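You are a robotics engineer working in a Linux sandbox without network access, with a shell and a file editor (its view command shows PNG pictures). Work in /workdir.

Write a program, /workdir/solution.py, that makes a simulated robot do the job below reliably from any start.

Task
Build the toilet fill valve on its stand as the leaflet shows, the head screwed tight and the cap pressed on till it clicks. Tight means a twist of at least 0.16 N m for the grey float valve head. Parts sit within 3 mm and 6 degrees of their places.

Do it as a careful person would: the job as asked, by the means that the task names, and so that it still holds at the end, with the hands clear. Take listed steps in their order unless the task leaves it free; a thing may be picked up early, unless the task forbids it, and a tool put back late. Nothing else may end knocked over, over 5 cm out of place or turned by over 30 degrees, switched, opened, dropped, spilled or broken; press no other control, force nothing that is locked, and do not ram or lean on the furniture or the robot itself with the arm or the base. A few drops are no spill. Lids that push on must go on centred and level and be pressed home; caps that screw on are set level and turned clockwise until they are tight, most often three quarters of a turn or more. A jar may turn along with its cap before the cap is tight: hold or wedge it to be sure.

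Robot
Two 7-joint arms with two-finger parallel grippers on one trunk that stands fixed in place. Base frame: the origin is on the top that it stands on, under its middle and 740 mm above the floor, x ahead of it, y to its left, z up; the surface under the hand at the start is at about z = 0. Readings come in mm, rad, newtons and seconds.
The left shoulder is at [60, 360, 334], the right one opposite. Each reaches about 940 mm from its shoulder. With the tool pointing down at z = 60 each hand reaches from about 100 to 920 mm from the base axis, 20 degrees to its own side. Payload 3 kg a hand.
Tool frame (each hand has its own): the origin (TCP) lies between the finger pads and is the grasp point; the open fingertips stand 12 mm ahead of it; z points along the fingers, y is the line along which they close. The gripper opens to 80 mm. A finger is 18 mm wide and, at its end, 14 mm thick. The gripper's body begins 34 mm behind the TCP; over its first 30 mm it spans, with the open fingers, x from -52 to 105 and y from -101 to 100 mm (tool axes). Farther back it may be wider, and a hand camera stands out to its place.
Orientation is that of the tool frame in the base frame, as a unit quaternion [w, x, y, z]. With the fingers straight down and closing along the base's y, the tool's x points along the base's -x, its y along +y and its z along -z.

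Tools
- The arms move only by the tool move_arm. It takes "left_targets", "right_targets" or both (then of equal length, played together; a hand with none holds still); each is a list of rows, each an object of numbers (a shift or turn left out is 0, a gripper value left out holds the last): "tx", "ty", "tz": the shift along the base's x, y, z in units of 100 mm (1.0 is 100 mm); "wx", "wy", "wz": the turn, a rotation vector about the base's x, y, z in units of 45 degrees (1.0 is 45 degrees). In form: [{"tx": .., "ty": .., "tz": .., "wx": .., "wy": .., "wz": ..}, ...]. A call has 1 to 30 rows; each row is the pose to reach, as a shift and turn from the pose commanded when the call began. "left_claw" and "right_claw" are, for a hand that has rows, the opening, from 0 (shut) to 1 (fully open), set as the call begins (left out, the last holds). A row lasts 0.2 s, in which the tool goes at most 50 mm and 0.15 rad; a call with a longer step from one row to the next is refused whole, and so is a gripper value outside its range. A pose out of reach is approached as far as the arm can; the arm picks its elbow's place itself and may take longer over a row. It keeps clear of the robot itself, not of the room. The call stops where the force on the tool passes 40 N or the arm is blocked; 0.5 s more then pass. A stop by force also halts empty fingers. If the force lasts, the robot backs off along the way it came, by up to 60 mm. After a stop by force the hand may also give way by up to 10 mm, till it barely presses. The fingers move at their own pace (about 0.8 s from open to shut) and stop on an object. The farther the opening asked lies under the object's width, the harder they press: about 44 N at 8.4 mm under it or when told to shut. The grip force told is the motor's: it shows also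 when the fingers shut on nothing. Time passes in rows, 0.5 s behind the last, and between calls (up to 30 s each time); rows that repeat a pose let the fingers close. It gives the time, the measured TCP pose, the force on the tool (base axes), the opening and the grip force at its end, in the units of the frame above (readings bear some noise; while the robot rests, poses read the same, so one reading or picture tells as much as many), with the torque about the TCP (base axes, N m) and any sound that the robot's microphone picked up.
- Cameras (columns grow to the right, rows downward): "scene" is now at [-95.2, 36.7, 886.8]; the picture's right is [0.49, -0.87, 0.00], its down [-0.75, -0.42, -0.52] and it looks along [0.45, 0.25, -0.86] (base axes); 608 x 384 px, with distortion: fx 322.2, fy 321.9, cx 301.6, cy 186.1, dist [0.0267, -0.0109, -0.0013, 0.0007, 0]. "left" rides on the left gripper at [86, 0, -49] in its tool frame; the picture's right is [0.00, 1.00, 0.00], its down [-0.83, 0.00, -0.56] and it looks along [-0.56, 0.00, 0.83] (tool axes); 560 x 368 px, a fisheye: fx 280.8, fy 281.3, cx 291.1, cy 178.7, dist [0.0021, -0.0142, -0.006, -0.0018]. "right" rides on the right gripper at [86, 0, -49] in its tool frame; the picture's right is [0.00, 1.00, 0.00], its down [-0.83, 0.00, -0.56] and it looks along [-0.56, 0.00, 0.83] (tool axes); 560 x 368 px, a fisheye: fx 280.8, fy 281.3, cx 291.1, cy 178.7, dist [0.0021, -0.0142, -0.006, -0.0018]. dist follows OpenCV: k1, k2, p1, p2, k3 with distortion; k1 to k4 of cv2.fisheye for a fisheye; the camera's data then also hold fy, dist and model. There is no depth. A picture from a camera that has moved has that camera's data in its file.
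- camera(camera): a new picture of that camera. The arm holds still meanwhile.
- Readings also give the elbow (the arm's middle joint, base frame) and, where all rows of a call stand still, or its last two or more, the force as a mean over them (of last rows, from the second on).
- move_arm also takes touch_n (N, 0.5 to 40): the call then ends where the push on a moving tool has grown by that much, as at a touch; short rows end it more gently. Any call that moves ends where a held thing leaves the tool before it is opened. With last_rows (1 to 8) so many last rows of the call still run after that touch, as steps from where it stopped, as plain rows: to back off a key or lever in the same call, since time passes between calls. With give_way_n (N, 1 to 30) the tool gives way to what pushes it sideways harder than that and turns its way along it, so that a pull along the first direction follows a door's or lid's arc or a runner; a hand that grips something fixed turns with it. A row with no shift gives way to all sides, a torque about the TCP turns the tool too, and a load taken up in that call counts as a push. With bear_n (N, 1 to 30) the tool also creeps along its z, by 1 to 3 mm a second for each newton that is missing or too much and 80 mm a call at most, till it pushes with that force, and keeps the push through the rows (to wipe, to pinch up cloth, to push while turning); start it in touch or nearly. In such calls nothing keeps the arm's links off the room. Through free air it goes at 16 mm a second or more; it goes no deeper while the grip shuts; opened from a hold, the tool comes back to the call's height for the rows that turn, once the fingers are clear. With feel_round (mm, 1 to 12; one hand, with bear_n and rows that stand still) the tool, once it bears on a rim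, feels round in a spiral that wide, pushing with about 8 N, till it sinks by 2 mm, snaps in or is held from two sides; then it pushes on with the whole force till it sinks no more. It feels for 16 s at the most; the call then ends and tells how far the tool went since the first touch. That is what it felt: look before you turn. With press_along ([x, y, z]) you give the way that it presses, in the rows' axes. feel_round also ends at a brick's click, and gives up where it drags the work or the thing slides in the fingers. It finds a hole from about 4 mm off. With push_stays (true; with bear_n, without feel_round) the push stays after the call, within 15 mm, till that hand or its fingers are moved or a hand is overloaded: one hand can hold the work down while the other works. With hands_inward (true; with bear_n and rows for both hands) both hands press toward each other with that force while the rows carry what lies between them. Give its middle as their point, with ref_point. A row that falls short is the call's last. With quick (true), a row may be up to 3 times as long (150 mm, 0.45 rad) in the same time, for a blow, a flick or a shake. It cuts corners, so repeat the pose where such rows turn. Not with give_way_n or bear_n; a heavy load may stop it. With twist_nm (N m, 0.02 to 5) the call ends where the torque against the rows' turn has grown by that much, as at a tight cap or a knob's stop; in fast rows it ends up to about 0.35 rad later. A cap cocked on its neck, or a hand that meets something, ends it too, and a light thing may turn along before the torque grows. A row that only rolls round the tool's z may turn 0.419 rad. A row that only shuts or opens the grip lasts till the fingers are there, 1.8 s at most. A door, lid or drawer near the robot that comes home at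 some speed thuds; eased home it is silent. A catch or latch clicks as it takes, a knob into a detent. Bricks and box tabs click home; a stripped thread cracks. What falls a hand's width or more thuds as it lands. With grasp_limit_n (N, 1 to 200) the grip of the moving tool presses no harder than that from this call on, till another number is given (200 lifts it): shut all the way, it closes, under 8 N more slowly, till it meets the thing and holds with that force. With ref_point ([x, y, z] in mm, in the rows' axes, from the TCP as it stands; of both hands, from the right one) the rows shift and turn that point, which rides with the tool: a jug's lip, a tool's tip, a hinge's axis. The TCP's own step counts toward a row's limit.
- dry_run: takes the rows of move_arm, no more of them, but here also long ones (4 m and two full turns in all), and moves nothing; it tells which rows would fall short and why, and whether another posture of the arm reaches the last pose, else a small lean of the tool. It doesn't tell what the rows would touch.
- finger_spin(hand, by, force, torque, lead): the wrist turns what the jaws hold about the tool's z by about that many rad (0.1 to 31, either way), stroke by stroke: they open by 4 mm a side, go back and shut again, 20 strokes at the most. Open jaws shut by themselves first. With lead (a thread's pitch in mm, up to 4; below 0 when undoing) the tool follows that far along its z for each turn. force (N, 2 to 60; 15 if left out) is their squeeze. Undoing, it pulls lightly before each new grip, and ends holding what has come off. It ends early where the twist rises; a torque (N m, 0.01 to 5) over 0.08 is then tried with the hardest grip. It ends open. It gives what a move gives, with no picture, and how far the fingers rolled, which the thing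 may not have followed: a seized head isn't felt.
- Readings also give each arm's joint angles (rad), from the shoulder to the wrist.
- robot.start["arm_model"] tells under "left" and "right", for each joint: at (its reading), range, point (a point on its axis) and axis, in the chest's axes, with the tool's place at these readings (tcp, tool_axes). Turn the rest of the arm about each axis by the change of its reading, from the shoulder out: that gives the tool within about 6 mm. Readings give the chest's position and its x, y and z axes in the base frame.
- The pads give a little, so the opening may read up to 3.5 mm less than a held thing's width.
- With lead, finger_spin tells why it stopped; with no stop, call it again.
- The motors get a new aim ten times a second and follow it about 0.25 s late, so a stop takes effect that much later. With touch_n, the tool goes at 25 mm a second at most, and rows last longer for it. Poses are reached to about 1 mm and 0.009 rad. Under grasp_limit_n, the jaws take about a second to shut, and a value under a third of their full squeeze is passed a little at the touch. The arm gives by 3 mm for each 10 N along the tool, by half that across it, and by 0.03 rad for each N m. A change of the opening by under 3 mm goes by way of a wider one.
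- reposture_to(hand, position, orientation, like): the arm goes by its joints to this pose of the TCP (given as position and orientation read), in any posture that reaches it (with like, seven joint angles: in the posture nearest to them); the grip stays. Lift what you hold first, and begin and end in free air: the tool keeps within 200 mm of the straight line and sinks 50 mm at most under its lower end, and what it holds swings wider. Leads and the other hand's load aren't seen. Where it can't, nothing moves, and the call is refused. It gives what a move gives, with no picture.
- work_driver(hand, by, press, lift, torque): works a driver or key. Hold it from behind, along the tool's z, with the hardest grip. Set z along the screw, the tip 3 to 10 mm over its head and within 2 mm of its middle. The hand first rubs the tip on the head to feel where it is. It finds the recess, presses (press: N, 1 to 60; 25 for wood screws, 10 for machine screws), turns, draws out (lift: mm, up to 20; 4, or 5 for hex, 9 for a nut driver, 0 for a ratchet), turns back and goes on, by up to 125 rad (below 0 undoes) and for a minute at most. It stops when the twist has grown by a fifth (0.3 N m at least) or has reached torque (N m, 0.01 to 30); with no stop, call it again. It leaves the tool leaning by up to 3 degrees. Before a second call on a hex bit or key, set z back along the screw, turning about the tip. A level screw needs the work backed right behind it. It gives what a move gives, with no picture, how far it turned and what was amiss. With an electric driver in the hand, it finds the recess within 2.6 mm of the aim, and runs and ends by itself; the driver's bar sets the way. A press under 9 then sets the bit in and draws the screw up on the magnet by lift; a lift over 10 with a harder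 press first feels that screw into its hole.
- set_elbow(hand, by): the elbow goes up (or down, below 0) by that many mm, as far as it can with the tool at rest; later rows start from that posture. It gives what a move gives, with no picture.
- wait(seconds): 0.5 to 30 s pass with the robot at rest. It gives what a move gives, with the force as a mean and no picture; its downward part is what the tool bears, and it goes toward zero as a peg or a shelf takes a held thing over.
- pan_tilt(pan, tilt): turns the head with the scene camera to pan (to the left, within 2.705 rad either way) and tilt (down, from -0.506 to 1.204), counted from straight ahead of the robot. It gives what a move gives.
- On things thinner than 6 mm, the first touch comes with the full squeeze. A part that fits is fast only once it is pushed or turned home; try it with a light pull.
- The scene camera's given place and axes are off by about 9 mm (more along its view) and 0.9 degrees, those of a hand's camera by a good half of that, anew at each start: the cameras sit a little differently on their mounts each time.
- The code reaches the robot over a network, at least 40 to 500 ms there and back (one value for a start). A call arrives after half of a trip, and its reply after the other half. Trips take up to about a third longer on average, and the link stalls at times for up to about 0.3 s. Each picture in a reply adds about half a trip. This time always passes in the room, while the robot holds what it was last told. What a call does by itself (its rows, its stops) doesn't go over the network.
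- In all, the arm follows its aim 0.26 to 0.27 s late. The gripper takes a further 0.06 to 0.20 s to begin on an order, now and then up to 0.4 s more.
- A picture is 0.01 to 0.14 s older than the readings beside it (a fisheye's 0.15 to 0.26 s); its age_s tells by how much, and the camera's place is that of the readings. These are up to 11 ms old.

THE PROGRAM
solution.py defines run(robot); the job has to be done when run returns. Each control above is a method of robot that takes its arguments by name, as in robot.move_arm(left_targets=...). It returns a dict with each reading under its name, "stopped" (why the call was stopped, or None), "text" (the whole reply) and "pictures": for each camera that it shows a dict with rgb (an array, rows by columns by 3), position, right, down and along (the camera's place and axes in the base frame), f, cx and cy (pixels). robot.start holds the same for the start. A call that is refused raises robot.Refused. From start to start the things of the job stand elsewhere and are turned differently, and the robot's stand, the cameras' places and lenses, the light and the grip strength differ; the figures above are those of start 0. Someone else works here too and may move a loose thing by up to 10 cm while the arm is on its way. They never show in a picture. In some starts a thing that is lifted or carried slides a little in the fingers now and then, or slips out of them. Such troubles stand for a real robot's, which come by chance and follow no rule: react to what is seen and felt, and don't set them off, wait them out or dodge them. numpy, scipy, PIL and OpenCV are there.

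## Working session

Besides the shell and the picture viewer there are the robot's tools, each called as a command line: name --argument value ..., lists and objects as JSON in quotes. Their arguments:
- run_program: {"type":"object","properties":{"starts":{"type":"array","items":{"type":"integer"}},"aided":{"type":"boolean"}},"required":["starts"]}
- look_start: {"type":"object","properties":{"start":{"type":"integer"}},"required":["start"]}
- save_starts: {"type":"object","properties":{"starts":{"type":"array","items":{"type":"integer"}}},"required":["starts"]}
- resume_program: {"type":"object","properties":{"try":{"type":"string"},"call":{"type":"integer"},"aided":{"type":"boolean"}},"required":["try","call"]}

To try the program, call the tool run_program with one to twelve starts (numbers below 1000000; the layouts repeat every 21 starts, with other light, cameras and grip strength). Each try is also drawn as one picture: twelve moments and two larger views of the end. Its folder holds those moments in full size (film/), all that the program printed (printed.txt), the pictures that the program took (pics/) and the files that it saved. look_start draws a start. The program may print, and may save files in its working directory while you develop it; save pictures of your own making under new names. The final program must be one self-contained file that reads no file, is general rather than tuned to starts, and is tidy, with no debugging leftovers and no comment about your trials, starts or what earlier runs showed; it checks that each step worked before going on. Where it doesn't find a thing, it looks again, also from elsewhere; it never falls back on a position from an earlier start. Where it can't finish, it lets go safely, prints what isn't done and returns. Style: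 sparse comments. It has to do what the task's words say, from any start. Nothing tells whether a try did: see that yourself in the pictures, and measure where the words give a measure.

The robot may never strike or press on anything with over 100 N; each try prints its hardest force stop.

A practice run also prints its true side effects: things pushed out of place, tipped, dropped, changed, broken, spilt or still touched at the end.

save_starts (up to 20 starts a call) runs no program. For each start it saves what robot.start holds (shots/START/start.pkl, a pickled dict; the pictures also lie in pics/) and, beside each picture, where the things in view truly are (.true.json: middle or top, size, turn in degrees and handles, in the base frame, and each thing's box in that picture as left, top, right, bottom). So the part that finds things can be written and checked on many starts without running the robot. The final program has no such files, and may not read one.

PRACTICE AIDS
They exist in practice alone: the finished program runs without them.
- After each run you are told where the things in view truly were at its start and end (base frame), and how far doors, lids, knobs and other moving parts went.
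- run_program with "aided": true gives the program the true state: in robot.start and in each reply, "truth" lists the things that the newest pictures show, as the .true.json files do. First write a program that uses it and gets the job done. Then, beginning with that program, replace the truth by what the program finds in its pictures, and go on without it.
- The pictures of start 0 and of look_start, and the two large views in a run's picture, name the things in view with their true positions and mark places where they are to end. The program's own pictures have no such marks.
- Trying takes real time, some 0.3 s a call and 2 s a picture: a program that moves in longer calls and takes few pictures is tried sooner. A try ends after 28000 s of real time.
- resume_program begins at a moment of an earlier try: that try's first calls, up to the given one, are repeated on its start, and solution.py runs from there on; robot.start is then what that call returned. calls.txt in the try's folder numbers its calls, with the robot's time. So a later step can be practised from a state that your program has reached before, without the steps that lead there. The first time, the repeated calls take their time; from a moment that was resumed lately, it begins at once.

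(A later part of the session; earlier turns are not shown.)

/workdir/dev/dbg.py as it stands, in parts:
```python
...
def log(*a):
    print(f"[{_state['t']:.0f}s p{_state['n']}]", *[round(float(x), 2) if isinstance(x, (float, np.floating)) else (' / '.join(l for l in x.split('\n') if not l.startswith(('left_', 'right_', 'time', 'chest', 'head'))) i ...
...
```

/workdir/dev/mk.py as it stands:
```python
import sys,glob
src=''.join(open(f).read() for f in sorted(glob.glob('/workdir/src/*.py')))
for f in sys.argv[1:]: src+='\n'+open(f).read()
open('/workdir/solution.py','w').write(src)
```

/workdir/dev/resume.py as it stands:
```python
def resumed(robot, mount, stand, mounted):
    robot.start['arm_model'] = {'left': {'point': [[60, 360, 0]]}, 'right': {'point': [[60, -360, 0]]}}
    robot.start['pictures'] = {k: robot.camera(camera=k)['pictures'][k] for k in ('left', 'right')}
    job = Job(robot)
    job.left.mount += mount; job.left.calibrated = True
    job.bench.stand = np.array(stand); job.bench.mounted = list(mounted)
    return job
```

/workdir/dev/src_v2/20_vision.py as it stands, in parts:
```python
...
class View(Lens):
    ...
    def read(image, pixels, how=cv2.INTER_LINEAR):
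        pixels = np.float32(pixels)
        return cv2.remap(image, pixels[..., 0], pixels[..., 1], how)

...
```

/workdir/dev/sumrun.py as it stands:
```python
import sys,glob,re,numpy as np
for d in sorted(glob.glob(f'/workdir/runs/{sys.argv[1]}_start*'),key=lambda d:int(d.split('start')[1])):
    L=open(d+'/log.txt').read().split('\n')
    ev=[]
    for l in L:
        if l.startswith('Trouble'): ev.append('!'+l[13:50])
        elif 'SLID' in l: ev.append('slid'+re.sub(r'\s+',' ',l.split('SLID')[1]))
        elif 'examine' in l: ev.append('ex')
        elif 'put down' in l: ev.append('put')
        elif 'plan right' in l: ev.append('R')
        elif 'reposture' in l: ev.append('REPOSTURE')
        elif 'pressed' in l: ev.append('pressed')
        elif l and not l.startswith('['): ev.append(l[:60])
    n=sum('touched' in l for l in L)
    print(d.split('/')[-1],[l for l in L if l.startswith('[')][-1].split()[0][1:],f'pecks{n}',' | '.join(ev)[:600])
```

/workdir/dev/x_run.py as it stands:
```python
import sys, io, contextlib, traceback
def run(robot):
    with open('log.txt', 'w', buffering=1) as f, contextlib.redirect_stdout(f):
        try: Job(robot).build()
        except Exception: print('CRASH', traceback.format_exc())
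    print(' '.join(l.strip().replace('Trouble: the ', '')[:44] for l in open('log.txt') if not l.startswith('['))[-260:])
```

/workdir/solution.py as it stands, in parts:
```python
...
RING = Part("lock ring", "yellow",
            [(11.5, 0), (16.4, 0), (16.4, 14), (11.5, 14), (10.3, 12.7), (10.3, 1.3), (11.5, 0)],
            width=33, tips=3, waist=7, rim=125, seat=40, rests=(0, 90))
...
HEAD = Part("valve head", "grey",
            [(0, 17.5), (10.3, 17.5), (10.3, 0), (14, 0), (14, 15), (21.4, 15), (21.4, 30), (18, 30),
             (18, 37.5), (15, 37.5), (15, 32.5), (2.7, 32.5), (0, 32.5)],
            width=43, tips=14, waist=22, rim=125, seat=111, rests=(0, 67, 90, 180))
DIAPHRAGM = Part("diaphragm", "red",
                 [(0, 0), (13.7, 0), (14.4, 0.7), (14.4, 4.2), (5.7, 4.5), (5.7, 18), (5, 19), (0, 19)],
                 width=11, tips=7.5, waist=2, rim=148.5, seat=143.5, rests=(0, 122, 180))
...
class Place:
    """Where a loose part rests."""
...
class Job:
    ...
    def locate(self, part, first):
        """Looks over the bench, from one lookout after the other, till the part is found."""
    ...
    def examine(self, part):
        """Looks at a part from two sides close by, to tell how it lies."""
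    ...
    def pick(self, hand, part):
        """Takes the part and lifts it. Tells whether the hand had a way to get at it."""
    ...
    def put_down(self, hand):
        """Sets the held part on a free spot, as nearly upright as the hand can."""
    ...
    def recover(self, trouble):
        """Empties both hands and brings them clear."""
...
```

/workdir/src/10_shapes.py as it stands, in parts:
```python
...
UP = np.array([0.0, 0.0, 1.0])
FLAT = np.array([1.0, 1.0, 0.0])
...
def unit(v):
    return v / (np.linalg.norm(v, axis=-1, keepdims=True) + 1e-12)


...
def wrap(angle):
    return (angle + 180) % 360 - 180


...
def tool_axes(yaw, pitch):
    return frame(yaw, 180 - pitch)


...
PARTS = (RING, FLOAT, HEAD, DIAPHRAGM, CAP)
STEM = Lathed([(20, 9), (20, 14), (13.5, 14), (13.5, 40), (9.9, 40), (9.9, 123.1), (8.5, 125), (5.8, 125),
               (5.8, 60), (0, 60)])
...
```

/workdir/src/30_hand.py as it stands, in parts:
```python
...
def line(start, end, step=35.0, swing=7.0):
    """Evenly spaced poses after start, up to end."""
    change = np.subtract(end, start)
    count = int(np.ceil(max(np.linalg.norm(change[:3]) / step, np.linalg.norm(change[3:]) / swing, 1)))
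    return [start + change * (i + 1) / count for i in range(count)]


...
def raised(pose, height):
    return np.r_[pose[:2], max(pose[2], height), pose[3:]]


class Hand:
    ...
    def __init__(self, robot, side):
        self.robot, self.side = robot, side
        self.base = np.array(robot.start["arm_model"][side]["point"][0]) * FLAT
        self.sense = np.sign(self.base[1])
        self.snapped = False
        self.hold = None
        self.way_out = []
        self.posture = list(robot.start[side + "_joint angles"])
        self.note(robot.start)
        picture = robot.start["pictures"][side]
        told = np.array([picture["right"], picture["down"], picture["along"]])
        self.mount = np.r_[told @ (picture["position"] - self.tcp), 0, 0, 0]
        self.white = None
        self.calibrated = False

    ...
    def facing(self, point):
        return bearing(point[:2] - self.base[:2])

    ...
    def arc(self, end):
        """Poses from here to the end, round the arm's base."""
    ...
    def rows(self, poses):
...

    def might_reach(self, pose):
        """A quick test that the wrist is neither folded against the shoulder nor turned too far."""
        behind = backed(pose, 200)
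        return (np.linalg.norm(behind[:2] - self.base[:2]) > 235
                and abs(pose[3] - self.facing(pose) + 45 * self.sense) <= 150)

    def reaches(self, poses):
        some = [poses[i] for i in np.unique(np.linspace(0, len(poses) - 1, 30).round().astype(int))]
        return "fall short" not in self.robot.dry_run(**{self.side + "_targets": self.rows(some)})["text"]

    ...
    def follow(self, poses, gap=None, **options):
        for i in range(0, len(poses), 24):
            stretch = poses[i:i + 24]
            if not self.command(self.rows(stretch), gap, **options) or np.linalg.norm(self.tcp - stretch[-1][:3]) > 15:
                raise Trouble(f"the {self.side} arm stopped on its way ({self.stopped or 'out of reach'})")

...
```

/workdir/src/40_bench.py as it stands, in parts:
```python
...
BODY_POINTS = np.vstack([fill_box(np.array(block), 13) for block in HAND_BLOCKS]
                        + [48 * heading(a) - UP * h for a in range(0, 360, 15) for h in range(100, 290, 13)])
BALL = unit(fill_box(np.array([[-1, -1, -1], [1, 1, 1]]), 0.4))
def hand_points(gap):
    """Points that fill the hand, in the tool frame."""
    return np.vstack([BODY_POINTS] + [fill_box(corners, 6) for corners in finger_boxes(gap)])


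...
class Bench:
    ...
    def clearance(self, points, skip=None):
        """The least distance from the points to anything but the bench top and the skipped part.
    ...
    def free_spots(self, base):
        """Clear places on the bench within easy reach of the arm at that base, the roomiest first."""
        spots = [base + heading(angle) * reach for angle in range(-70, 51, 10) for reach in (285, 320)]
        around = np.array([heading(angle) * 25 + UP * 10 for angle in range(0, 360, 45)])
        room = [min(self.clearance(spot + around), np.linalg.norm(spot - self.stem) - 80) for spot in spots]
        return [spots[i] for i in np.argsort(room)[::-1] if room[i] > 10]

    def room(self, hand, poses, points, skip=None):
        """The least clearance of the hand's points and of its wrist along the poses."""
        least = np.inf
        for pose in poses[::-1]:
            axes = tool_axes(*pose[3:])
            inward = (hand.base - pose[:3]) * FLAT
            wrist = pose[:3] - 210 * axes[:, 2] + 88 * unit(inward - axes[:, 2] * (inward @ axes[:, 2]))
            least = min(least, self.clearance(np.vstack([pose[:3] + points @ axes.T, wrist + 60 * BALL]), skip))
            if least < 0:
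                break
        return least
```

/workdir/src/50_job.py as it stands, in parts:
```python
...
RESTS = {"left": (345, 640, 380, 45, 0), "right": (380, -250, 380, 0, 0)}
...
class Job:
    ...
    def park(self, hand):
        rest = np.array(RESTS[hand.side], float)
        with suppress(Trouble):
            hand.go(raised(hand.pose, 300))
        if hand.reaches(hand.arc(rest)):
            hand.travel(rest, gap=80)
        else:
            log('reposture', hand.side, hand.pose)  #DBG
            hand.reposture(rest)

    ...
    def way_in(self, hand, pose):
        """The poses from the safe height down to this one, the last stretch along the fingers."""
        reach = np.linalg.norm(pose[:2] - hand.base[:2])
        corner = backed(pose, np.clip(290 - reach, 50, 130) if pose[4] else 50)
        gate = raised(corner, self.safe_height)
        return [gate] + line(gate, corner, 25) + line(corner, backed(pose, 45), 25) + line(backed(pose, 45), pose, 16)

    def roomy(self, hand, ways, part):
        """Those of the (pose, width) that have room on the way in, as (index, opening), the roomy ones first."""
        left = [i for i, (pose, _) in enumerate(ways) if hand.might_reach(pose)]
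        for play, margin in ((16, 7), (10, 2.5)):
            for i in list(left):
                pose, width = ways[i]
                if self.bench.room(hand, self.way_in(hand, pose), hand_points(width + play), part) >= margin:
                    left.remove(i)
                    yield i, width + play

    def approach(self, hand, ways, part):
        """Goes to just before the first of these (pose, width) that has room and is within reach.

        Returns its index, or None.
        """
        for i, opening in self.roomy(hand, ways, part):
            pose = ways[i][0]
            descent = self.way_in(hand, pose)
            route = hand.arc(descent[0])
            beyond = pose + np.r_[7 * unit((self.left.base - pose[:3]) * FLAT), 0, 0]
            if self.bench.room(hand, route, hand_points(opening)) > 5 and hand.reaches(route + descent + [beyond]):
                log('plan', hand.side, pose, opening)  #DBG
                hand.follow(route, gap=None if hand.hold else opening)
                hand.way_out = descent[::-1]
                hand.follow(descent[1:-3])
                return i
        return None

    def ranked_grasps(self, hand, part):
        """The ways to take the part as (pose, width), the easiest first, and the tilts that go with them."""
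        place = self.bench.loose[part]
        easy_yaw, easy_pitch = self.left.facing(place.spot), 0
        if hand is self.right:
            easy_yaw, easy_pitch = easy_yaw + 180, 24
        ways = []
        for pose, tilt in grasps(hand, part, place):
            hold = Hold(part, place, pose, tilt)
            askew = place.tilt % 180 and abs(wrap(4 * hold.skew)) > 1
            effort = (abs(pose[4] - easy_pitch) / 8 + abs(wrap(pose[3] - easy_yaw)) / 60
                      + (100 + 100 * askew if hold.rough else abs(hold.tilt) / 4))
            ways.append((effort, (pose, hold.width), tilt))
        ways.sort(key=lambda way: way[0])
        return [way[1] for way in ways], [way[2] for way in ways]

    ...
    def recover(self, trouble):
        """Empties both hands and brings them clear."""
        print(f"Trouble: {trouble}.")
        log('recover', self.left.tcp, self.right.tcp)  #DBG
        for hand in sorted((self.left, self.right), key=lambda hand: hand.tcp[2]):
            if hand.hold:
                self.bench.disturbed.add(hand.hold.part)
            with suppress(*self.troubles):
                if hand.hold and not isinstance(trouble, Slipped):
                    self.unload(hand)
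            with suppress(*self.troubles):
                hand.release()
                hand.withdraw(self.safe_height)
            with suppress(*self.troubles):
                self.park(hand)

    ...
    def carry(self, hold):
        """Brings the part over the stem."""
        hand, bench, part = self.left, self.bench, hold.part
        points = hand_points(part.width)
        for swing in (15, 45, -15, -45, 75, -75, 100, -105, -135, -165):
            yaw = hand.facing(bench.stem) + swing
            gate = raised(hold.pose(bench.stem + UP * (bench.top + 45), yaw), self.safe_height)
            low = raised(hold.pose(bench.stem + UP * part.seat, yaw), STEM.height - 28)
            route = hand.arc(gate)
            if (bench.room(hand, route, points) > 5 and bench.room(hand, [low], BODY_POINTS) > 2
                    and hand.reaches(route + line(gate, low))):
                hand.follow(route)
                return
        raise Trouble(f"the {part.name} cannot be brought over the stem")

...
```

run_program --starts '[2,8,9,6,11,14,17,1]' --aided true

```text
start 2: the program ran to its end; ended at 533 s after 324 calls; force stops 0; side effects: none; picture: runs/025_start2/film.png
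truly, at the start (base frame, mm): yellow lock ring middle [198.0, 171.0, 7.0], turned -50.0 degrees; black float middle [389.0, 333.0, 22.0], turned -84.0 degrees; red diaphragm middle [169.0, 263.0, 10.0], turned -81.0 degrees; grey float valve head middle [399.0, 427.0, 19.0], turned -95.0 degrees; teal top cap middle [336.0, 463.0, 14.0], turned -86.0 degrees; mixer leaflet middle [547.0, -240.0, 133.0], turned -90.0 degrees; fill valve leaflet middle [546.0, 299.0, 133.0], turned -91.0 degrees; mixer lever middle [249.0, -137.0, 128.0], turned -35.0 degrees; chrome dome middle [268.0, -110.0, 100.0], turned -35.0 degrees
truly, at the end (base frame, mm): yellow lock ring middle [288.0, 180.0, 47.0], turned -34.0 degrees; black float middle [289.0, 180.0, 76.0], turned -103.0 degrees; grey float valve head middle [288.0, 180.0, 130.0], turned -130.0 degrees; teal top cap middle [288.0, 180.0, 155.0], turned -129.0 degrees; mixer lever middle [249.0, -137.0, 128.0], turned -35.0 degrees; chrome dome middle [268.0, -110.0, 100.0], turned -35.0 degrees; mixer leaflet middle [547.0, -240.0, 133.0], turned -90.0 degrees; new cartridge middle [357.0, -246.0, 33.0], turned -35.0 degrees; scrap tray middle [318.0, -365.0, 13.0], turned -90.0 degrees
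The fill valve is built.

start 8: the program ran to its end; ended at 444 s after 297 calls; force stops 0; side effects: none; picture: runs/025_start8/film.png
truly, at the start (base frame, mm): yellow lock ring middle [302.0, 297.0, 7.0], turned -57.0 degrees; black float middle [393.0, 220.0, 22.0], turned -92.0 degrees; red diaphragm middle [250.0, 359.0, 10.0], turned -91.0 degrees; grey float valve head middle [380.0, 384.0, 19.0], turned -72.0 degrees; teal top cap middle [378.0, 509.0, 14.0], turned -107.0 degrees; fill valve leaflet middle [559.0, 379.0, 133.0], turned -85.0 degrees; mixer leaflet middle [547.0, -240.0, 133.0], turned -90.0 degrees; mixer lever middle [249.0, -137.0, 128.0], turned -35.0 degrees; chrome dome middle [268.0, -110.0, 100.0], turned -35.0 degrees
truly, at the end (base frame, mm): yellow lock ring middle [288.0, 180.0, 47.0], turned -102.0 degrees; black float middle [287.0, 180.0, 76.0], turned -93.0 degrees; grey float valve head middle [288.0, 180.0, 130.0], turned -100.0 degrees; teal top cap middle [288.0, 180.0, 155.0], turned -157.0 degrees; mixer lever middle [249.0, -137.0, 128.0], turned -35.0 degrees; chrome dome middle [268.0, -110.0, 100.0], turned -35.0 degrees; mixer leaflet middle [547.0, -240.0, 133.0], turned -90.0 degrees; new cartridge middle [357.0, -246.0, 33.0], turned -35.0 degrees; scrap tray middle [318.0, -365.0, 13.0], turned -90.0 degrees; fill valve leaflet middle [559.0, 379.0, 133.0], turned -85.0 degrees
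The fill valve is built.

start 9: the program ran to its end; ended at 578 s after 352 calls; force stops 0; side effects: none; picture: runs/025_start9/film.png
truly, at the start (base frame, mm): yellow lock ring middle [403.0, 206.0, 7.0], turned -71.0 degrees; black float middle [371.0, 283.0, 22.0], turned -69.0 degrees; red diaphragm middle [184.0, 255.0, 10.0], turned -123.0 degrees; grey float valve head middle [406.0, 392.0, 19.0], turned -85.0 degrees; teal top cap middle [398.0, 504.0, 14.0], turned -75.0 degrees; fill valve leaflet middle [561.0, 285.0, 133.0], turned -86.0 degrees; mixer leaflet middle [547.0, -240.0, 133.0], turned -90.0 degrees; mixer lever middle [249.0, -137.0, 128.0], turned -35.0 degrees; chrome dome middle [268.0, -110.0, 100.0], turned -35.0 degrees
truly, at the end (base frame, mm): yellow lock ring middle [288.0, 180.0, 47.0], turned -77.0 degrees; black float middle [287.0, 180.0, 76.0], turned -74.0 degrees; grey float valve head middle [288.0, 180.0, 130.0], turned -118.0 degrees; teal top cap middle [288.0, 180.0, 155.0], turned -121.0 degrees; mixer lever middle [249.0, -137.0, 128.0], turned -35.0 degrees; chrome dome middle [268.0, -110.0, 100.0], turned -35.0 degrees; mixer leaflet middle [547.0, -240.0, 133.0], turned -90.0 degrees; new cartridge middle [357.0, -246.0, 33.0], turned -35.0 degrees; scrap tray middle [318.0, -365.0, 13.0], turned -90.0 degrees
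diaphragm slipped out of the fingers. The fill valve is built.

start 6: the program ran to its end; ended at 609 s after 533 calls; force stops 0; side effects: none; picture: runs/025_start6/film.png
truly, at the start (base frame, mm): yellow lock ring middle [302.0, 289.0, 7.0], turned -64.0 degrees; black float middle [386.0, 320.0, 22.0], turned -102.0 degrees; red diaphragm middle [192.0, 304.0, 10.0], turned -112.0 degrees; grey float valve head middle [398.0, 403.0, 19.0], turned -90.0 degrees; teal top cap middle [324.0, 483.0, 14.0], turned -110.0 degrees; fill valve leaflet middle [547.0, 383.0, 133.0], turned -86.0 degrees; mixer leaflet middle [547.0, -240.0, 133.0], turned -90.0 degrees; mixer lever middle [249.0, -137.0, 128.0], turned -35.0 degrees; chrome dome middle [268.0, -110.0, 100.0], turned -35.0 degrees
truly, at the end (base frame, mm): yellow lock ring middle [288.0, 180.0, 47.0], turned 11.0 degrees; black float middle [289.0, 180.0, 76.0], turned -157.0 degrees; grey float valve head middle [288.0, 180.0, 130.0], turned -121.0 degrees; teal top cap middle [288.0, 180.0, 155.0], turned -159.0 degrees; mixer lever middle [249.0, -137.0, 128.0], turned -35.0 degrees; chrome dome middle [268.0, -110.0, 100.0], turned -35.0 degrees; mixer leaflet middle [547.0, -240.0, 133.0], turned -90.0 degrees; new cartridge middle [357.0, -246.0, 33.0], turned -35.0 degrees; scrap tray middle [318.0, -365.0, 13.0], turned -90.0 degrees; fill valve leaflet middle [547.0, 383.0, 133.0], turned -86.0 degrees
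diaphragm is no longer where it was seen. diaphragm slipped out of the fingers. The fill valve is built.

start 11: the program ran to its end; ended at 542 s after 362 calls; force stops 0; side effects: none; picture: runs/025_start11/film.png
truly, at the start (base frame, mm): yellow lock ring middle [300.0, 288.0, 7.0], turned -62.0 degrees; black float middle [427.0, 333.0, 22.0], turned -108.0 degrees; red diaphragm middle [227.0, 320.0, 10.0], turned -81.0 degrees; grey float valve head middle [427.0, 437.0, 19.0], turned -72.0 degrees; teal top cap middle [239.0, 510.0, 14.0], turned -87.0 degrees; fill valve leaflet middle [582.0, 344.0, 133.0], turned -90.0 degrees; mixer leaflet middle [547.0, -240.0, 133.0], turned -90.0 degrees; mixer lever middle [249.0, -137.0, 128.0], turned -35.0 degrees; chrome dome middle [268.0, -110.0, 100.0], turned -35.0 degrees
truly, at the end (base frame, mm): yellow lock ring middle [288.0, 180.0, 47.0], turned -40.0 degrees; black float middle [288.0, 179.0, 76.0], turned -136.0 degrees; grey float valve head middle [288.0, 180.0, 130.0], turned -107.0 degrees; teal top cap middle [288.0, 180.0, 155.0], turned -161.0 degrees; mixer lever middle [249.0, -137.0, 128.0], turned -35.0 degrees; chrome dome middle [268.0, -110.0, 100.0], turned -35.0 degrees; mixer leaflet middle [547.0, -240.0, 133.0], turned -90.0 degrees; new cartridge middle [357.0, -246.0, 33.0], turned -35.0 degrees; scrap tray middle [318.0, -365.0, 13.0], turned -90.0 degrees
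float is no longer where it was seen. top cap slipped out of the fingers. The fill valve is built.

start 14: the program ran to its end; ended at 447 s after 283 calls; force stops 0; side effects: none; picture: runs/025_start14/film.png
truly, at the start (base frame, mm): yellow lock ring middle [175.0, 280.0, 7.0], turned -109.0 degrees; black float middle [385.0, 295.0, 22.0], turned -71.0 degrees; red diaphragm middle [394.0, 362.0, 10.0], turned -85.0 degrees; grey float valve head middle [390.0, 436.0, 19.0], turned -99.0 degrees; teal top cap middle [297.0, 492.0, 14.0], turned -101.0 degrees; fill valve leaflet middle [547.0, 360.0, 133.0], turned -90.0 degrees; mixer lever middle [249.0, -137.0, 128.0], turned -35.0 degrees; chrome dome middle [268.0, -110.0, 100.0], turned -35.0 degrees
truly, at the end (base frame, mm): yellow lock ring middle [288.0, 180.0, 47.0], turned -146.0 degrees; black float middle [288.0, 179.0, 76.0], turned -113.0 degrees; grey float valve head middle [288.0, 180.0, 130.0], turned -135.0 degrees; teal top cap middle [288.0, 180.0, 155.0], turned -157.0 degrees; mixer lever middle [249.0, -137.0, 128.0], turned -35.0 degrees; chrome dome middle [268.0, -110.0, 100.0], turned -35.0 degrees; mixer leaflet middle [547.0, -240.0, 133.0], turned -90.0 degrees; new cartridge middle [357.0, -246.0, 33.0], turned -35.0 degrees; scrap tray middle [318.0, -365.0, 13.0], turned -90.0 degrees
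The fill valve is built.

start 17: the program ran to its end; ended at 472 s after 321 calls; force stops 0; side effects: none; picture: runs/025_start17/film.png
truly, at the start (base frame, mm): yellow lock ring middle [396.0, 191.0, 7.0], turned -68.0 degrees; black float middle [406.0, 314.0, 22.0], turned -105.0 degrees; red diaphragm middle [202.0, 311.0, 10.0], turned -55.0 degrees; grey float valve head middle [398.0, 431.0, 19.0], turned -92.0 degrees; teal top cap middle [261.0, 498.0, 14.0], turned -94.0 degrees; mixer lever middle [249.0, -137.0, 128.0], turned -35.0 degrees; fill valve leaflet middle [564.0, 311.0, 133.0], turned -91.0 degrees; chrome dome middle [268.0, -110.0, 100.0], turned -35.0 degrees
truly, at the end (base frame, mm): yellow lock ring middle [288.0, 180.0, 47.0], turned -56.0 degrees; black float middle [288.0, 180.0, 76.0], turned -135.0 degrees; grey float valve head middle [288.0, 180.0, 130.0], turned -127.0 degrees; teal top cap middle [288.0, 180.0, 155.0], turned -153.0 degrees; mixer lever middle [249.0, -137.0, 128.0], turned -35.0 degrees; chrome dome middle [268.0, -110.0, 100.0], turned -35.0 degrees; mixer leaflet middle [547.0, -240.0, 133.0], turned -90.0 degrees; new cartridge middle [357.0, -246.0, 33.0], turned -35.0 degrees; scrap tray middle [318.0, -365.0, 13.0], turned -90.0 degrees
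float is no longer where it was seen. The fill valve is built.

start 1: the program ran to its end; ended at 860 s after 661 calls; force stops 0; side effects: none; picture: runs/025_start1/film.png
truly, at the start (base frame, mm): yellow lock ring middle [278.0, 323.0, 7.0], turned -95.0 degrees; black float middle [406.0, 278.0, 22.0], turned -103.0 degrees; red diaphragm middle [204.0, 274.0, 10.0], turned -65.0 degrees; grey float valve head middle [383.0, 367.0, 19.0], turned -71.0 degrees; teal top cap middle [296.0, 497.0, 14.0], turned -51.0 degrees; fill valve leaflet middle [565.0, 338.0, 133.0], turned -94.0 degrees; mixer leaflet middle [547.0, -240.0, 133.0], turned -90.0 degrees
truly, at the end (base frame, mm): yellow lock ring middle [288.0, 180.0, 47.0], turned -99.0 degrees; black float middle [288.0, 180.0, 76.0], turned -113.0 degrees; red diaphragm middle [288.0, 180.0, 153.0], turned 173.0 degrees; grey float valve head middle [288.0, 180.0, 130.0], turned -96.0 degrees; teal top cap middle [296.0, 497.0, 14.0], turned -51.0 degrees; mixer lever middle [249.0, -137.0, 128.0], turned -35.0 degrees; chrome dome middle [268.0, -110.0, 100.0], turned -35.0 degrees; mixer leaflet middle [547.0, -240.0, 133.0], turned -90.0 degrees; new cartridge middle [357.0, -246.0, 33.0], turned -35.0 degrees; scrap tray middle [318.0, -365.0, 13.0], turned -90.0 degrees
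way (out of reach). left arm stopped on its way (out of reach). left arm stopped on its way (out of reach). left arm stopped on its way (out of reach). left arm stopped on its way (out of reach). Giving up: the top cap could not be fitted. Not fitted: top cap.
```

```bash
cd /workdir; python3 dev/sumrun.py 025 | cut -c1-330; grep -v survey runs/025_start1/log.txt | sed -n '/inspect valve head/,$p' | grep -vE "stroke|twist" | head -50 | cut -c1-170
```

```text
025_start1 849s pecks4 R | R | put | !left arm stopped on its way (out of r | !left arm stopped on its way (out of r | !left arm stopped on its way (out of r | !left arm stopped on its way (out of r | !left arm stopped on its way (out of r | !left arm stopped on its way (out of r | !left arm stopped on its way (out of r | !left 
025_start2 526s pecks5 R | R | put | The fill valve is built.
025_start6 602s pecks5 R | !diaphragm is no longer where it was s | ex | R | R | !diaphragm slipped out of the fingers. | ex | The fill valve is built.
025_start8 437s pecks6 slid [ 0.4 3.68 -1.35] | The fill valve is built.
025_start9 571s pecks5 R | R | !diaphragm slipped out of the fingers. | ex | The fill valve is built.
025_start11 535s pecks5 !float is no longer where it was seen. | ex | !top cap slipped out of the fingers. | ex | The fill valve is built.
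025_start14 440s pecks5 slid [-0.03 3.06 -0.15] | slid [-1.16 0.16 -0.19] | The fill valve is built.
025_start17 465s pecks5 !float is no longer where it was seen. | ex | The fill valve is built.
[161s p23] inspect valve head [-1.56 -0.12  6.27 -0.3   0.28] 0.47 0.64 [([288.0, 180.0, 136.0], 0)]
[297s p25] inspect valve head [-0.86 -0.14  0.41 -0.36  0.09] 0.47 0.64 [([288.0, 180.0, 130.0], 0)]
[326s p30] calibrate right [-4.84 -5.6  -5.03 -0.62  0.96 -0.1 ] [288.06 180.2    0.48] 0.69
[326s p30] plan right [207.04 274.99  21.11 166.96  12.  ] 27
[333s p31] near [203.46 274.34] 0 0 0.84 1.0 [([204.0, 274.0, 10.0], 0)]
[339s p31] grip 11.1 [ 0.5 -0.3 -0.1] [ 0.04 -0.74  0.29] 0
[342s p31] plan right [344.93 359.81  21.4   68.4   12.35] 27
[352s p31] put down [ 0.37 -0.01 -0.2 ] False
[367s p32] plan left [346.61 359.63  19.5   -0.07   0.  ] 27
[373s p33] near [346.34 358.76] 0 0 0.8 1.0 [([345.0, 359.0, 10.0], 0)]
[379s p33] grip 10.9 [-0.3 -0.8 -0.1] [ 0.56 -0.46 -0.2 ] 0
[379s p34] in hand [-0.35  0.78 -2.81] 0.65 10.9 (array([-1.3, -0.4,  0.5]), 1)
[386s p35] in hand [-0.55  0.89 -1.14] 0.6 10.9 (array([-1.4,  0.1, -0.2]), 1)
[391s p35] touched [  0.64  -0.08 147.6 ] [-0.2 -0.5  1.2] True
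[398s p35] felt [  0.26  -0.78 142.51] [-1.2  0.7  0.5]
[398s p35] set on [  0.26  -0.78 142.51] [-1.2  0.7  0.5]
[411s p37] inspect diaphragm [-0.6  -0.4   0.47 -0.84 -2.18] 0.57 0.65 [([288.0, 180.0, 153.0], 0)]
[417s p38] plan left [298.17 497.15  19.    29.93   0.  ] 59
Trouble: the left arm stopped on its way (out of reach).
[421s p38] recover [297.4 496.5 158.6] [ 378.8 -249.9  381.5]
[435s p39] plan left [297.73 497.29  19.    30.01   0.  ] 59
Trouble: the left arm stopped on its way (out of reach).
[439s p39] recover [297.3 496.6 155.2] [ 380.2 -250.   380.1]
[453s p40] plan left [298.04 497.93  19.    30.09   0.  ] 59
Trouble: the left arm stopped on its way (out of reach).
[457s p40] recover [298.2 497.6 155.6] [ 380.2 -249.8  379.8]
[472s p41] plan left [298.43 496.69  19.    29.82   0.  ] 59
Trouble: the left arm stopped on its way (out of reach).
[478s p41] recover [299.  496.8 154.5] [ 380.2 -249.8  381.2]
[493s p42] plan left [298.19 496.43  19.    29.8    0.  ] 59
Trouble: the left arm stopped on its way (out of reach).
[499s p42] recover [298.5 496.3 152.6] [ 379.2 -249.7  379.6]
[514s p43] plan left [298.43 496.69  19.    29.82   0.  ] 59
Trouble: the left arm stopped on its way (out of reach).
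[520s p43] recover [299.1 496.6 153.5] [ 380.2 -249.9  380.1]
[533s p44] plan left [296.09 499.39  19.    30.56   0.  ] 59
Trouble: the left arm stopped on its way (out of reach).
[537s p44] recover [296.  498.6 162.1] [ 380.1 -249.9  380. ]
[550s p45] plan left [295.95 499.15  19.    30.53   0.  ] 59
Trouble: the left arm stopped on its way (out of reach).
[554s p45] recover [295.5 500.  159.7] [ 380.1 -250.   379.9]
[567s p46] plan left [296.59 499.05  19.    30.44   0.  ] 59
Trouble: the left arm stopped on its way (out of reach).
[570s p46] recover [297.6 499.1 148.6] [ 380.2 -249.9  380.9]
[585s p47] plan left [298.01 497.04  19.    29.93   0.  ] 59
Trouble: the left arm stopped on its way (out of reach).
[589s p47] recover [298.3 497.  155.9] [ 379.2 -249.6  379.3]
[603s p48] plan left [297.81 497.23  19.    29.99   0.  ] 59
Trouble: the left arm stopped on its way (out of reach).
[607s p48] recover [298.2 496.7 149.9] [ 380.3 -250.5  380.4]
```

```bash
cd /workdir && awk '$2>410 && $2<424' runs/025_start1/calls.txt; cat > dev/x_stuck.py <<'EOF'
def run(robot):
    job = resumed(robot, np.zeros(6), [288, 180, 0], [])
    h = job.left
    pose = np.array([298.17, 497.15, 19, 29.93, 0])
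    job.bench.mounted = list(PARTS[:4])
    descent = job.way_in(h, pose); route = h.arc(descent[0])
    for d in (0, 3, 6, 9, 12, 20):
        sh = np.r_[d * unit((h.base - pose[:3]) * FLAT), 0, 0]
        P = route + [p + sh for p in descent]
        print(d, len(P), robot.dry_run(left_targets=h.rows(P[:30]))['text'][:200])
    h.follow(route); print(h.text[h.text.index('left_joint'):][:90])
    try: h.follow(descent[1:-3])
    except Trouble as t: print(t)
    print(h.stopped, h.text[:900])
EOF
python3 dev/mk.py dev/dbg.py dev/resume.py dev/x_stuck.py
```

```text
274 410.8 s move_arm
275 415.2 s move_arm
276 417.2 s set_elbow
277 417.3 s camera
278 417.8 s dry_run
279 419.7 s move_arm
280 421.2 s move_arm
281 422.8 s move_arm
```

resume_program --try "025_start1" --call 277

```text
start 1: the program ran to its end; ended at 421 s after 10 calls; force stops 0; side effects: none; picture: runs/026_start1/film.png
truly, at the start (base frame, mm): yellow lock ring middle [278.0, 323.0, 7.0], turned -95.0 degrees; black float middle [406.0, 278.0, 22.0], turned -103.0 degrees; red diaphragm middle [204.0, 274.0, 10.0], turned -65.0 degrees; grey float valve head middle [383.0, 367.0, 19.0], turned -71.0 degrees; teal top cap middle [296.0, 497.0, 14.0], turned -51.0 degrees; fill valve leaflet middle [565.0, 338.0, 133.0], turned -94.0 degrees; mixer leaflet middle [547.0, -240.0, 133.0], turned -90.0 degrees
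truly, at the end (base frame, mm): yellow lock ring middle [288.0, 180.0, 47.0], turned -101.0 degrees; black float middle [288.0, 179.0, 76.0], turned -113.0 degrees; red diaphragm middle [288.0, 180.0, 153.0], turned 173.0 degrees; grey float valve head middle [288.0, 180.0, 130.0], turned -97.0 degrees; teal top cap middle [296.0, 497.0, 14.0], turned -51.0 degrees; fill valve leaflet middle [565.0, 338.0, 133.0], turned -94.0 degrees; mixer lever middle [249.0, -137.0, 128.0], turned -35.0 degrees; chrome dome middle [268.0, -110.0, 100.0], turned -35.0 degrees; mixer leaflet middle [547.0, -240.0, 133.0], turned -90.0 degrees; new cartridge middle [357.0, -246.0, 33.0], turned -35.0 degrees; scrap tray middle [318.0, -365.0, 13.0], turned -90.0 degrees
0 18 every row is in reach
3 18 every row is in reach
6 18 every row is in reach
9 18 every row is in reach
12 18 every row is in reach
20 18 left hand would fall short: row 11, 12 (row 11: joint 2, 4 at its end (1 is at the shoulder); short by 12.0 mm and 0.0 rad; another posture of the arm reaches the last pose)
left_joint angles: [-0.792, -0.784, 0.344, 3.033, 0.316, 0.885, -0.229]
left_elbow: [-39.0
None time: 420.9
left_position: [297.7, 496.7, 63.3]
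left_orientation: [0.001, -0.257, 0.966, -0.001]
left_wrist_force: [-0.1, 0.1, 0.4]
left_wrist_torque: [0.0, 0.01, 0.01]
left_finger_gap: 80.1
left_gripper_force: 0.0
left_joint angles: [-1.916, -0.428, 1.801, 2.95, 1.381, 0.426, -0.935]
left_elbow: [189.0, 250.1, 614.6]
right_position: [379.6, -249.0, 381.2]
right_orientation: [-0.001, -0.003, 1.0, 0.001]
right_wrist_force: [0.2, -1.1, 0.3]
right_wrist_torque: [0.01, -0.04, 0.01]
right_finger_gap: 79.9
right_gripper_force: 0.1
right_joint angles: [0.239, -0.702, 0.079, 2.585, 0.056, 1.258, 0.276]
right_elbow: [-79.3, -387.2, 631.0]
left joints allow a turn about the tool's z of: [2.967, -2.967]
chest position: [-0.0, -0.1, 333.8]
chest axes: [[1.0, 0.0, 0.0], [0.0, 1.0, 0.0], [0.0, 0.0, 1.0]]
head pan, tilt: [0.883, 0.925]
```

```bash
cd /workdir && python3 - <<'EOF'
def sub(path, old, new):
    s = open(path).read()
    assert s.count(old) == 1, (path, s.count(old), old[:60])
    open(path, 'w').write(s.replace(old, new))
p='src/30_hand.py'
sub(p,'''        self.way_out = []
        self.posture''','''        self.way_out = []
        self.aim, self.failed_aims = None, []
        self.posture''')
sub(p,'''    def might_reach(self, pose):''','''    def wrist(self, pose):
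        """About where the middle of the wrist is at that pose."""
        along, inward = tool_axes(*pose[3:])[:, 2], (self.base - pose[:3]) * FLAT
        return pose[:3] - 210 * along + 88 * unit(inward - along * (inward @ along))

    def cramp(self, poses):
        """By how much the wrist comes nearer to the shoulder than it can without a swing of the elbow."""
        return max(215 - min(np.linalg.norm(self.wrist(pose) - self.base - 334 * UP) for pose in poses), 0)

    def has_failed(self, pose):
        return any(np.all(np.abs(pose - aim) < [10, 10, 10, 20, 4]) for aim in self.failed_aims)

    def might_reach(self, pose):''')
p='src/40_bench.py'
sub(p,'''            axes = tool_axes(*pose[3:])
            inward = (hand.base - pose[:3]) * FLAT
            wrist = pose[:3] - 210 * axes[:, 2] + 88 * unit(inward - axes[:, 2] * (inward @ axes[:, 2]))
            least = min(least, self.clearance(np.vstack([pose[:3] + points @ axes.T, wrist + 60 * BALL]), skip))
''','''            placed = np.vstack([pose[:3] + points @ tool_axes(*pose[3:]).T, hand.wrist(pose) + 60 * BALL])
            least = min(least, self.clearance(placed, skip))
''')
p='src/50_job.py'
sub(p,'''        """Those of the (pose, width) that have room on the way in, as (index, opening), the roomy ones first."""
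        left = [i for i, (pose, _) in enumerate(ways) if hand.might_reach(pose)]
        for play, margin in ((16, 7), (10, 2.5)):
            for i in list(left):
                pose, width = ways[i]
                if self.bench.room(hand, self.way_in(hand, pose), hand_points(width + play), part) >= margin:
                    left.remove(i)
                    yield i, width + play
''','''        """Those of the (pose, width) that have room on the way in, as (index, opening), the safest first."""
        for failed in (False, True):
            rest = [i for i, (pose, _) in enumerate(ways) if hand.might_reach(pose) and hand.has_failed(pose) == failed]
            for play, margin in ((16, 7), (10, 2.5)):
                for i in list(rest):
                    pose, width = ways[i]
                    if self.bench.room(hand, self.way_in(hand, pose), hand_points(width + play), part) >= margin:
                        rest.remove(i)
                        yield i, width + play
''')
sub(p,'''                log('plan', hand.side, pose, opening)  #DBG
''','''                log('plan', hand.side, pose, opening, hand.cramp(descent))  #DBG
                hand.aim = pose
''')
sub(p,'''            effort = (abs(pose[4] - easy_pitch) / 8 + abs(wrap(pose[3] - easy_yaw)) / 60
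                      + (100 + 100 * askew if hold.rough else abs(hold.tilt) / 4))
''','''            effort = (abs(pose[4] - easy_pitch) / 8 + abs(wrap(pose[3] - easy_yaw)) / 60
                      + hand.cramp(self.way_in(hand, pose)) / 12
                      + (100 + 100 * askew if hold.rough else abs(hold.tilt) / 4))
''')
sub(p,'''            if hand.hold:
                self.bench.disturbed.add(hand.hold.part)
''','''            if hand.hold:
                self.bench.disturbed.add(hand.hold.part)
            if hand.aim is not None and not isinstance(trouble, Slipped):
                hand.failed_aims.append(hand.aim)
''')
sub(p,'''        points = hand_points(part.width)
        for swing in (15, 45, -15, -45, 75, -75, 100, -105, -135, -165):
            yaw = hand.facing(bench.stem) + swing
            gate = raised(hold.pose(bench.stem + UP * (bench.top + 45), yaw), self.safe_height)
            low = raised(hold.pose(bench.stem + UP * part.seat, yaw), STEM.height - 28)
            route = hand.arc(gate)
            if (bench.room(hand, route, points) > 5 and bench.room(hand, [low], BODY_POINTS) > 2
                    and hand.reaches(route + line(gate, low))):
                hand.follow(route)
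''','''        points = hand_points(part.width)
        yaws = hand.facing(bench.stem) + np.array([15, 45, -15, -45, 75, -75, 100, -105, -135, -165])
        gates = [raised(hold.pose(bench.stem + UP * (bench.top + 45), yaw), self.safe_height) for yaw in yaws]
        for gate in sorted(gates, key=hand.has_failed):
            low = raised(hold.pose(bench.stem + UP * part.seat, gate[3]), STEM.height - 28)
            route = hand.arc(gate)
            if (bench.room(hand, route, points) > 5 and bench.room(hand, [low], BODY_POINTS) > 2
                    and hand.reaches(route + line(gate, low))):
                hand.aim = gate
                hand.follow(route)
''')
sub(p,'''        rest = np.array(RESTS[hand.side], float)
''','''        rest, hand.aim = np.array(RESTS[hand.side], float), None
''')
sub('src/40_bench.py',"for reach in (285, 320)]","for reach in (300, 330)]")
EOF
grep -v survey runs/025_start6/log.txt | sed -n '/inspect valve head.*130.0/,$p' | cut -c1-170 | head -32; grep -h -A1 examine runs/025_start*/log.txt | cut -c1-170
```

```text
[322s p25] inspect valve head [-0.87 -0.07 -0.05 -0.01 -0.39] 0.58 0.6 [([288.0, 180.0, 130.0], 0)]
[350s p30] calibrate right [ -1.42   0.63 -11.85  -0.23   0.41   0.01] [287.91 180.05   0.11] 0.74
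[350s p30] plan right [193.8  303.88  22.12 168.61  24.  ] 21
[389s p31] near [190.4 302. ] 0 0 0.04 0.0 [([168.0, 230.0, 10.0], 0)]
Trouble: the diaphragm is no longer where it was seen.
[389s p31] recover [344.4 641.2 381.5] [211.6 300.1  63.4]
[409s p32] plan left [175.3  234.54  85.   -62.42 -32.  ] 80
[418s p33] plan left [175.3  234.54  85.    -2.42 -32.  ] 80
[425s p34] examine 2 (0, 0.75) (122, 0.42) (180, 0.63)
[425s p34] near [168.74 230.36] 0 0 0.75 1.0 [([168.0, 230.0, 10.0], 0)]
[432s p34] plan right [168.74 230.36  21.11 124.56  12.  ] 27
[440s p35] near [168.19 230.46] 0 0 0.83 1.0 [([168.0, 230.0, 10.0], 0)]
[446s p35] grip 11.0 [-0.3  0.  -1. ] [ 0.61 -1.06  0.59] 0
[450s p35] plan right [169.14  58.12  21.7   75.37  12.21] 27
Trouble: the diaphragm slipped out of the fingers.
[458s p35] recover [345.8 640.6 379.1] [169.2  57.5  32.2]
[485s p37] inspect diaphragm [-0.16  1.56 -1.23  7.94 -5.07] 0.23 0.0 [([169.0, 60.0, 10.0], 0)]
[490s p38] plan left [ 171.86   60.96   35.   -114.49   12.  ] 80
[502s p39] plan left [171.86  60.96  35.   -54.49  12.  ] 80
[510s p40] examine 2 (0, 0.83) (122, 0.26) (180, 0.26)
[510s p40] near [169.27  59.55] 0 0 0.83 1.0 [([169.0, 60.0, 10.0], 0)]
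[510s p40] plan left [169.27  59.55  19.5  -70.01   0.  ] 27
[514s p41] near [169.13  59.46] 0 0 0.78 1.0 [([169.0, 60.0, 10.0], 0)]
[521s p41] grip 10.9 [ 0.  -1.  -0.2] [ 0.67  0.54 -0.3 ] 0
[521s p42] in hand [ 0.15 -0.04 -0.12] 0.85 10.9 (array([0.1, 0.3, 0.5]), 0)
[528s p43] in hand [-0.1   0.19  0.16] 0.88 11.0 (array([-0.3, -0.2,  0.2]), 1)
[537s p43] touched [ -0.34  -0.34 142.8 ] [-0.3  0.5  1.1] True
[537s p43] set on [ -0.34  -0.34 142.8 ] [-0.3  0.5  1.1]
[549s p45] inspect diaphragm [-0.18  0.05 -0.12 -1.57 -0.44] 0.61 0.74 [([288.0, 180.0, 153.0], 0)]
[555s p46] plan left [323.55 482.91  19.    25.     0.  ] 59
[561s p47] near [322.81 482.36] 0 0 0.7 1.0 [([324.0, 483.0, 14.0], 0)]
[568s p47] grip 42.9 [-0.1  0.6 -0.1] [-0.61  0.54  0.7 ] 0
[123s p16] examine 2 (0, 0.46) (90, 0.24) (180, 0.24)
[123s p16] near [385.51 365.05] 0 0 0.46 0.83 [([386.0, 364.0, 22.0], 0)]
--
[487s p43] examine 2 (0, 0.49) (90, 0.18) (180, 0.25)
[487s p43] near [335.18 327.53] 0 0 0.49 0.96 [([336.0, 328.0, 14.0], 0)]
--
[126s p16] examine 2 (0, 0.49) (90, 0.21) (180, 0.26)
[126s p16] near [338.13 373.58] 0 0 0.49 0.78 [([338.0, 373.0, 22.0], 0)]
--
[425s p34] examine 2 (0, 0.75) (122, 0.42) (180, 0.63)
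[425s p34] near [168.74 230.36] 0 0 0.75 1.0 [([168.0, 230.0, 10.0], 0)]
--
[510s p40] examine 2 (0, 0.83) (122, 0.26) (180, 0.26)
[510s p40] near [169.27  59.55] 0 0 0.83 1.0 [([169.0, 60.0, 10.0], 0)]
--
[455s p36] examine 2 (0, 0.75) (122, 0.42) (180, 0.65)
[455s p36] near [215.17 267.74] 0 0 0.75 1.0 [([215.0, 268.0, 10.0], 0)]
```

```bash
cd /workdir && cat > dev/x_spoil.py <<'EOF'
_fit = Job.fit
def spoil(job, part, steps):
    global PITCHES
    bench, hand = job.bench, job.left
    job.locate(part, 0)
    keep = PITCHES
    try:
        PITCHES = (33, -53, -58)
        ok = job.pick(hand, part)
    finally:
        PITCHES = keep
    if not ok:
        log('SPOIL no way', part.name); return
    lean = hand.hold.values[2]
    hand.hold.tilt = lean + 55 if lean > 0 else lean - 33
    job.within_grasp = lambda *a: True
    try: job.put_down(hand)
    finally: del job.within_grasp
    bench.disturbed.add(part)
    if steps == 2:
        job.locate(part, 0); job.examine(part); p = bench.loose[part]
        if p.tilt == 90:
            bench.loose[part] = Place(part, *p.spot, p.yaw + 180, 90, 0)
            job.confirm = lambda *a: None
            try:
                if job.pick(hand, part): job.put_down(hand)
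            finally: del job.confirm
def fit(job, part):
    rng = np.random.default_rng(int(job.left.robot.start['pictures']['left']['f'] * 1000) + PARTS.index(part))
    steps = {RING: 1, DIAPHRAGM: 1, HEAD: int(rng.integers(0, 3))}.get(part, int(rng.integers(1, 3)))
    try:
        if steps: spoil(job, part, steps)
    except job.troubles as t:
        job.recover(t); job.bench.disturbed.add(part)
    log('SPOILED', part.name, steps)
    _fit(job, part)
Job.fit = fit
EOF
sed -i "s/elif 'examine' in l: ev.append('ex')/elif 'examine' in l: ev.append('ex')\n        elif 'SPOIL' in l: ev.append('#'+l.split('] ')[1][8:])\n        elif ' near ' in l and ev and ev[-1]=='ex': ev[-1]='ex%s\/%s'%(l.split('] ')[2].split()[1],l.split()[-1].strip(')]'))/" dev/sumrun.py
python3 dev/mk.py dev/dbg.py dev/x_spoil.py dev/x_run.py; sed -i 's/\[-260:\]/[-60:]/' dev/x_run.py solution.py
```

```text
(no output)
```

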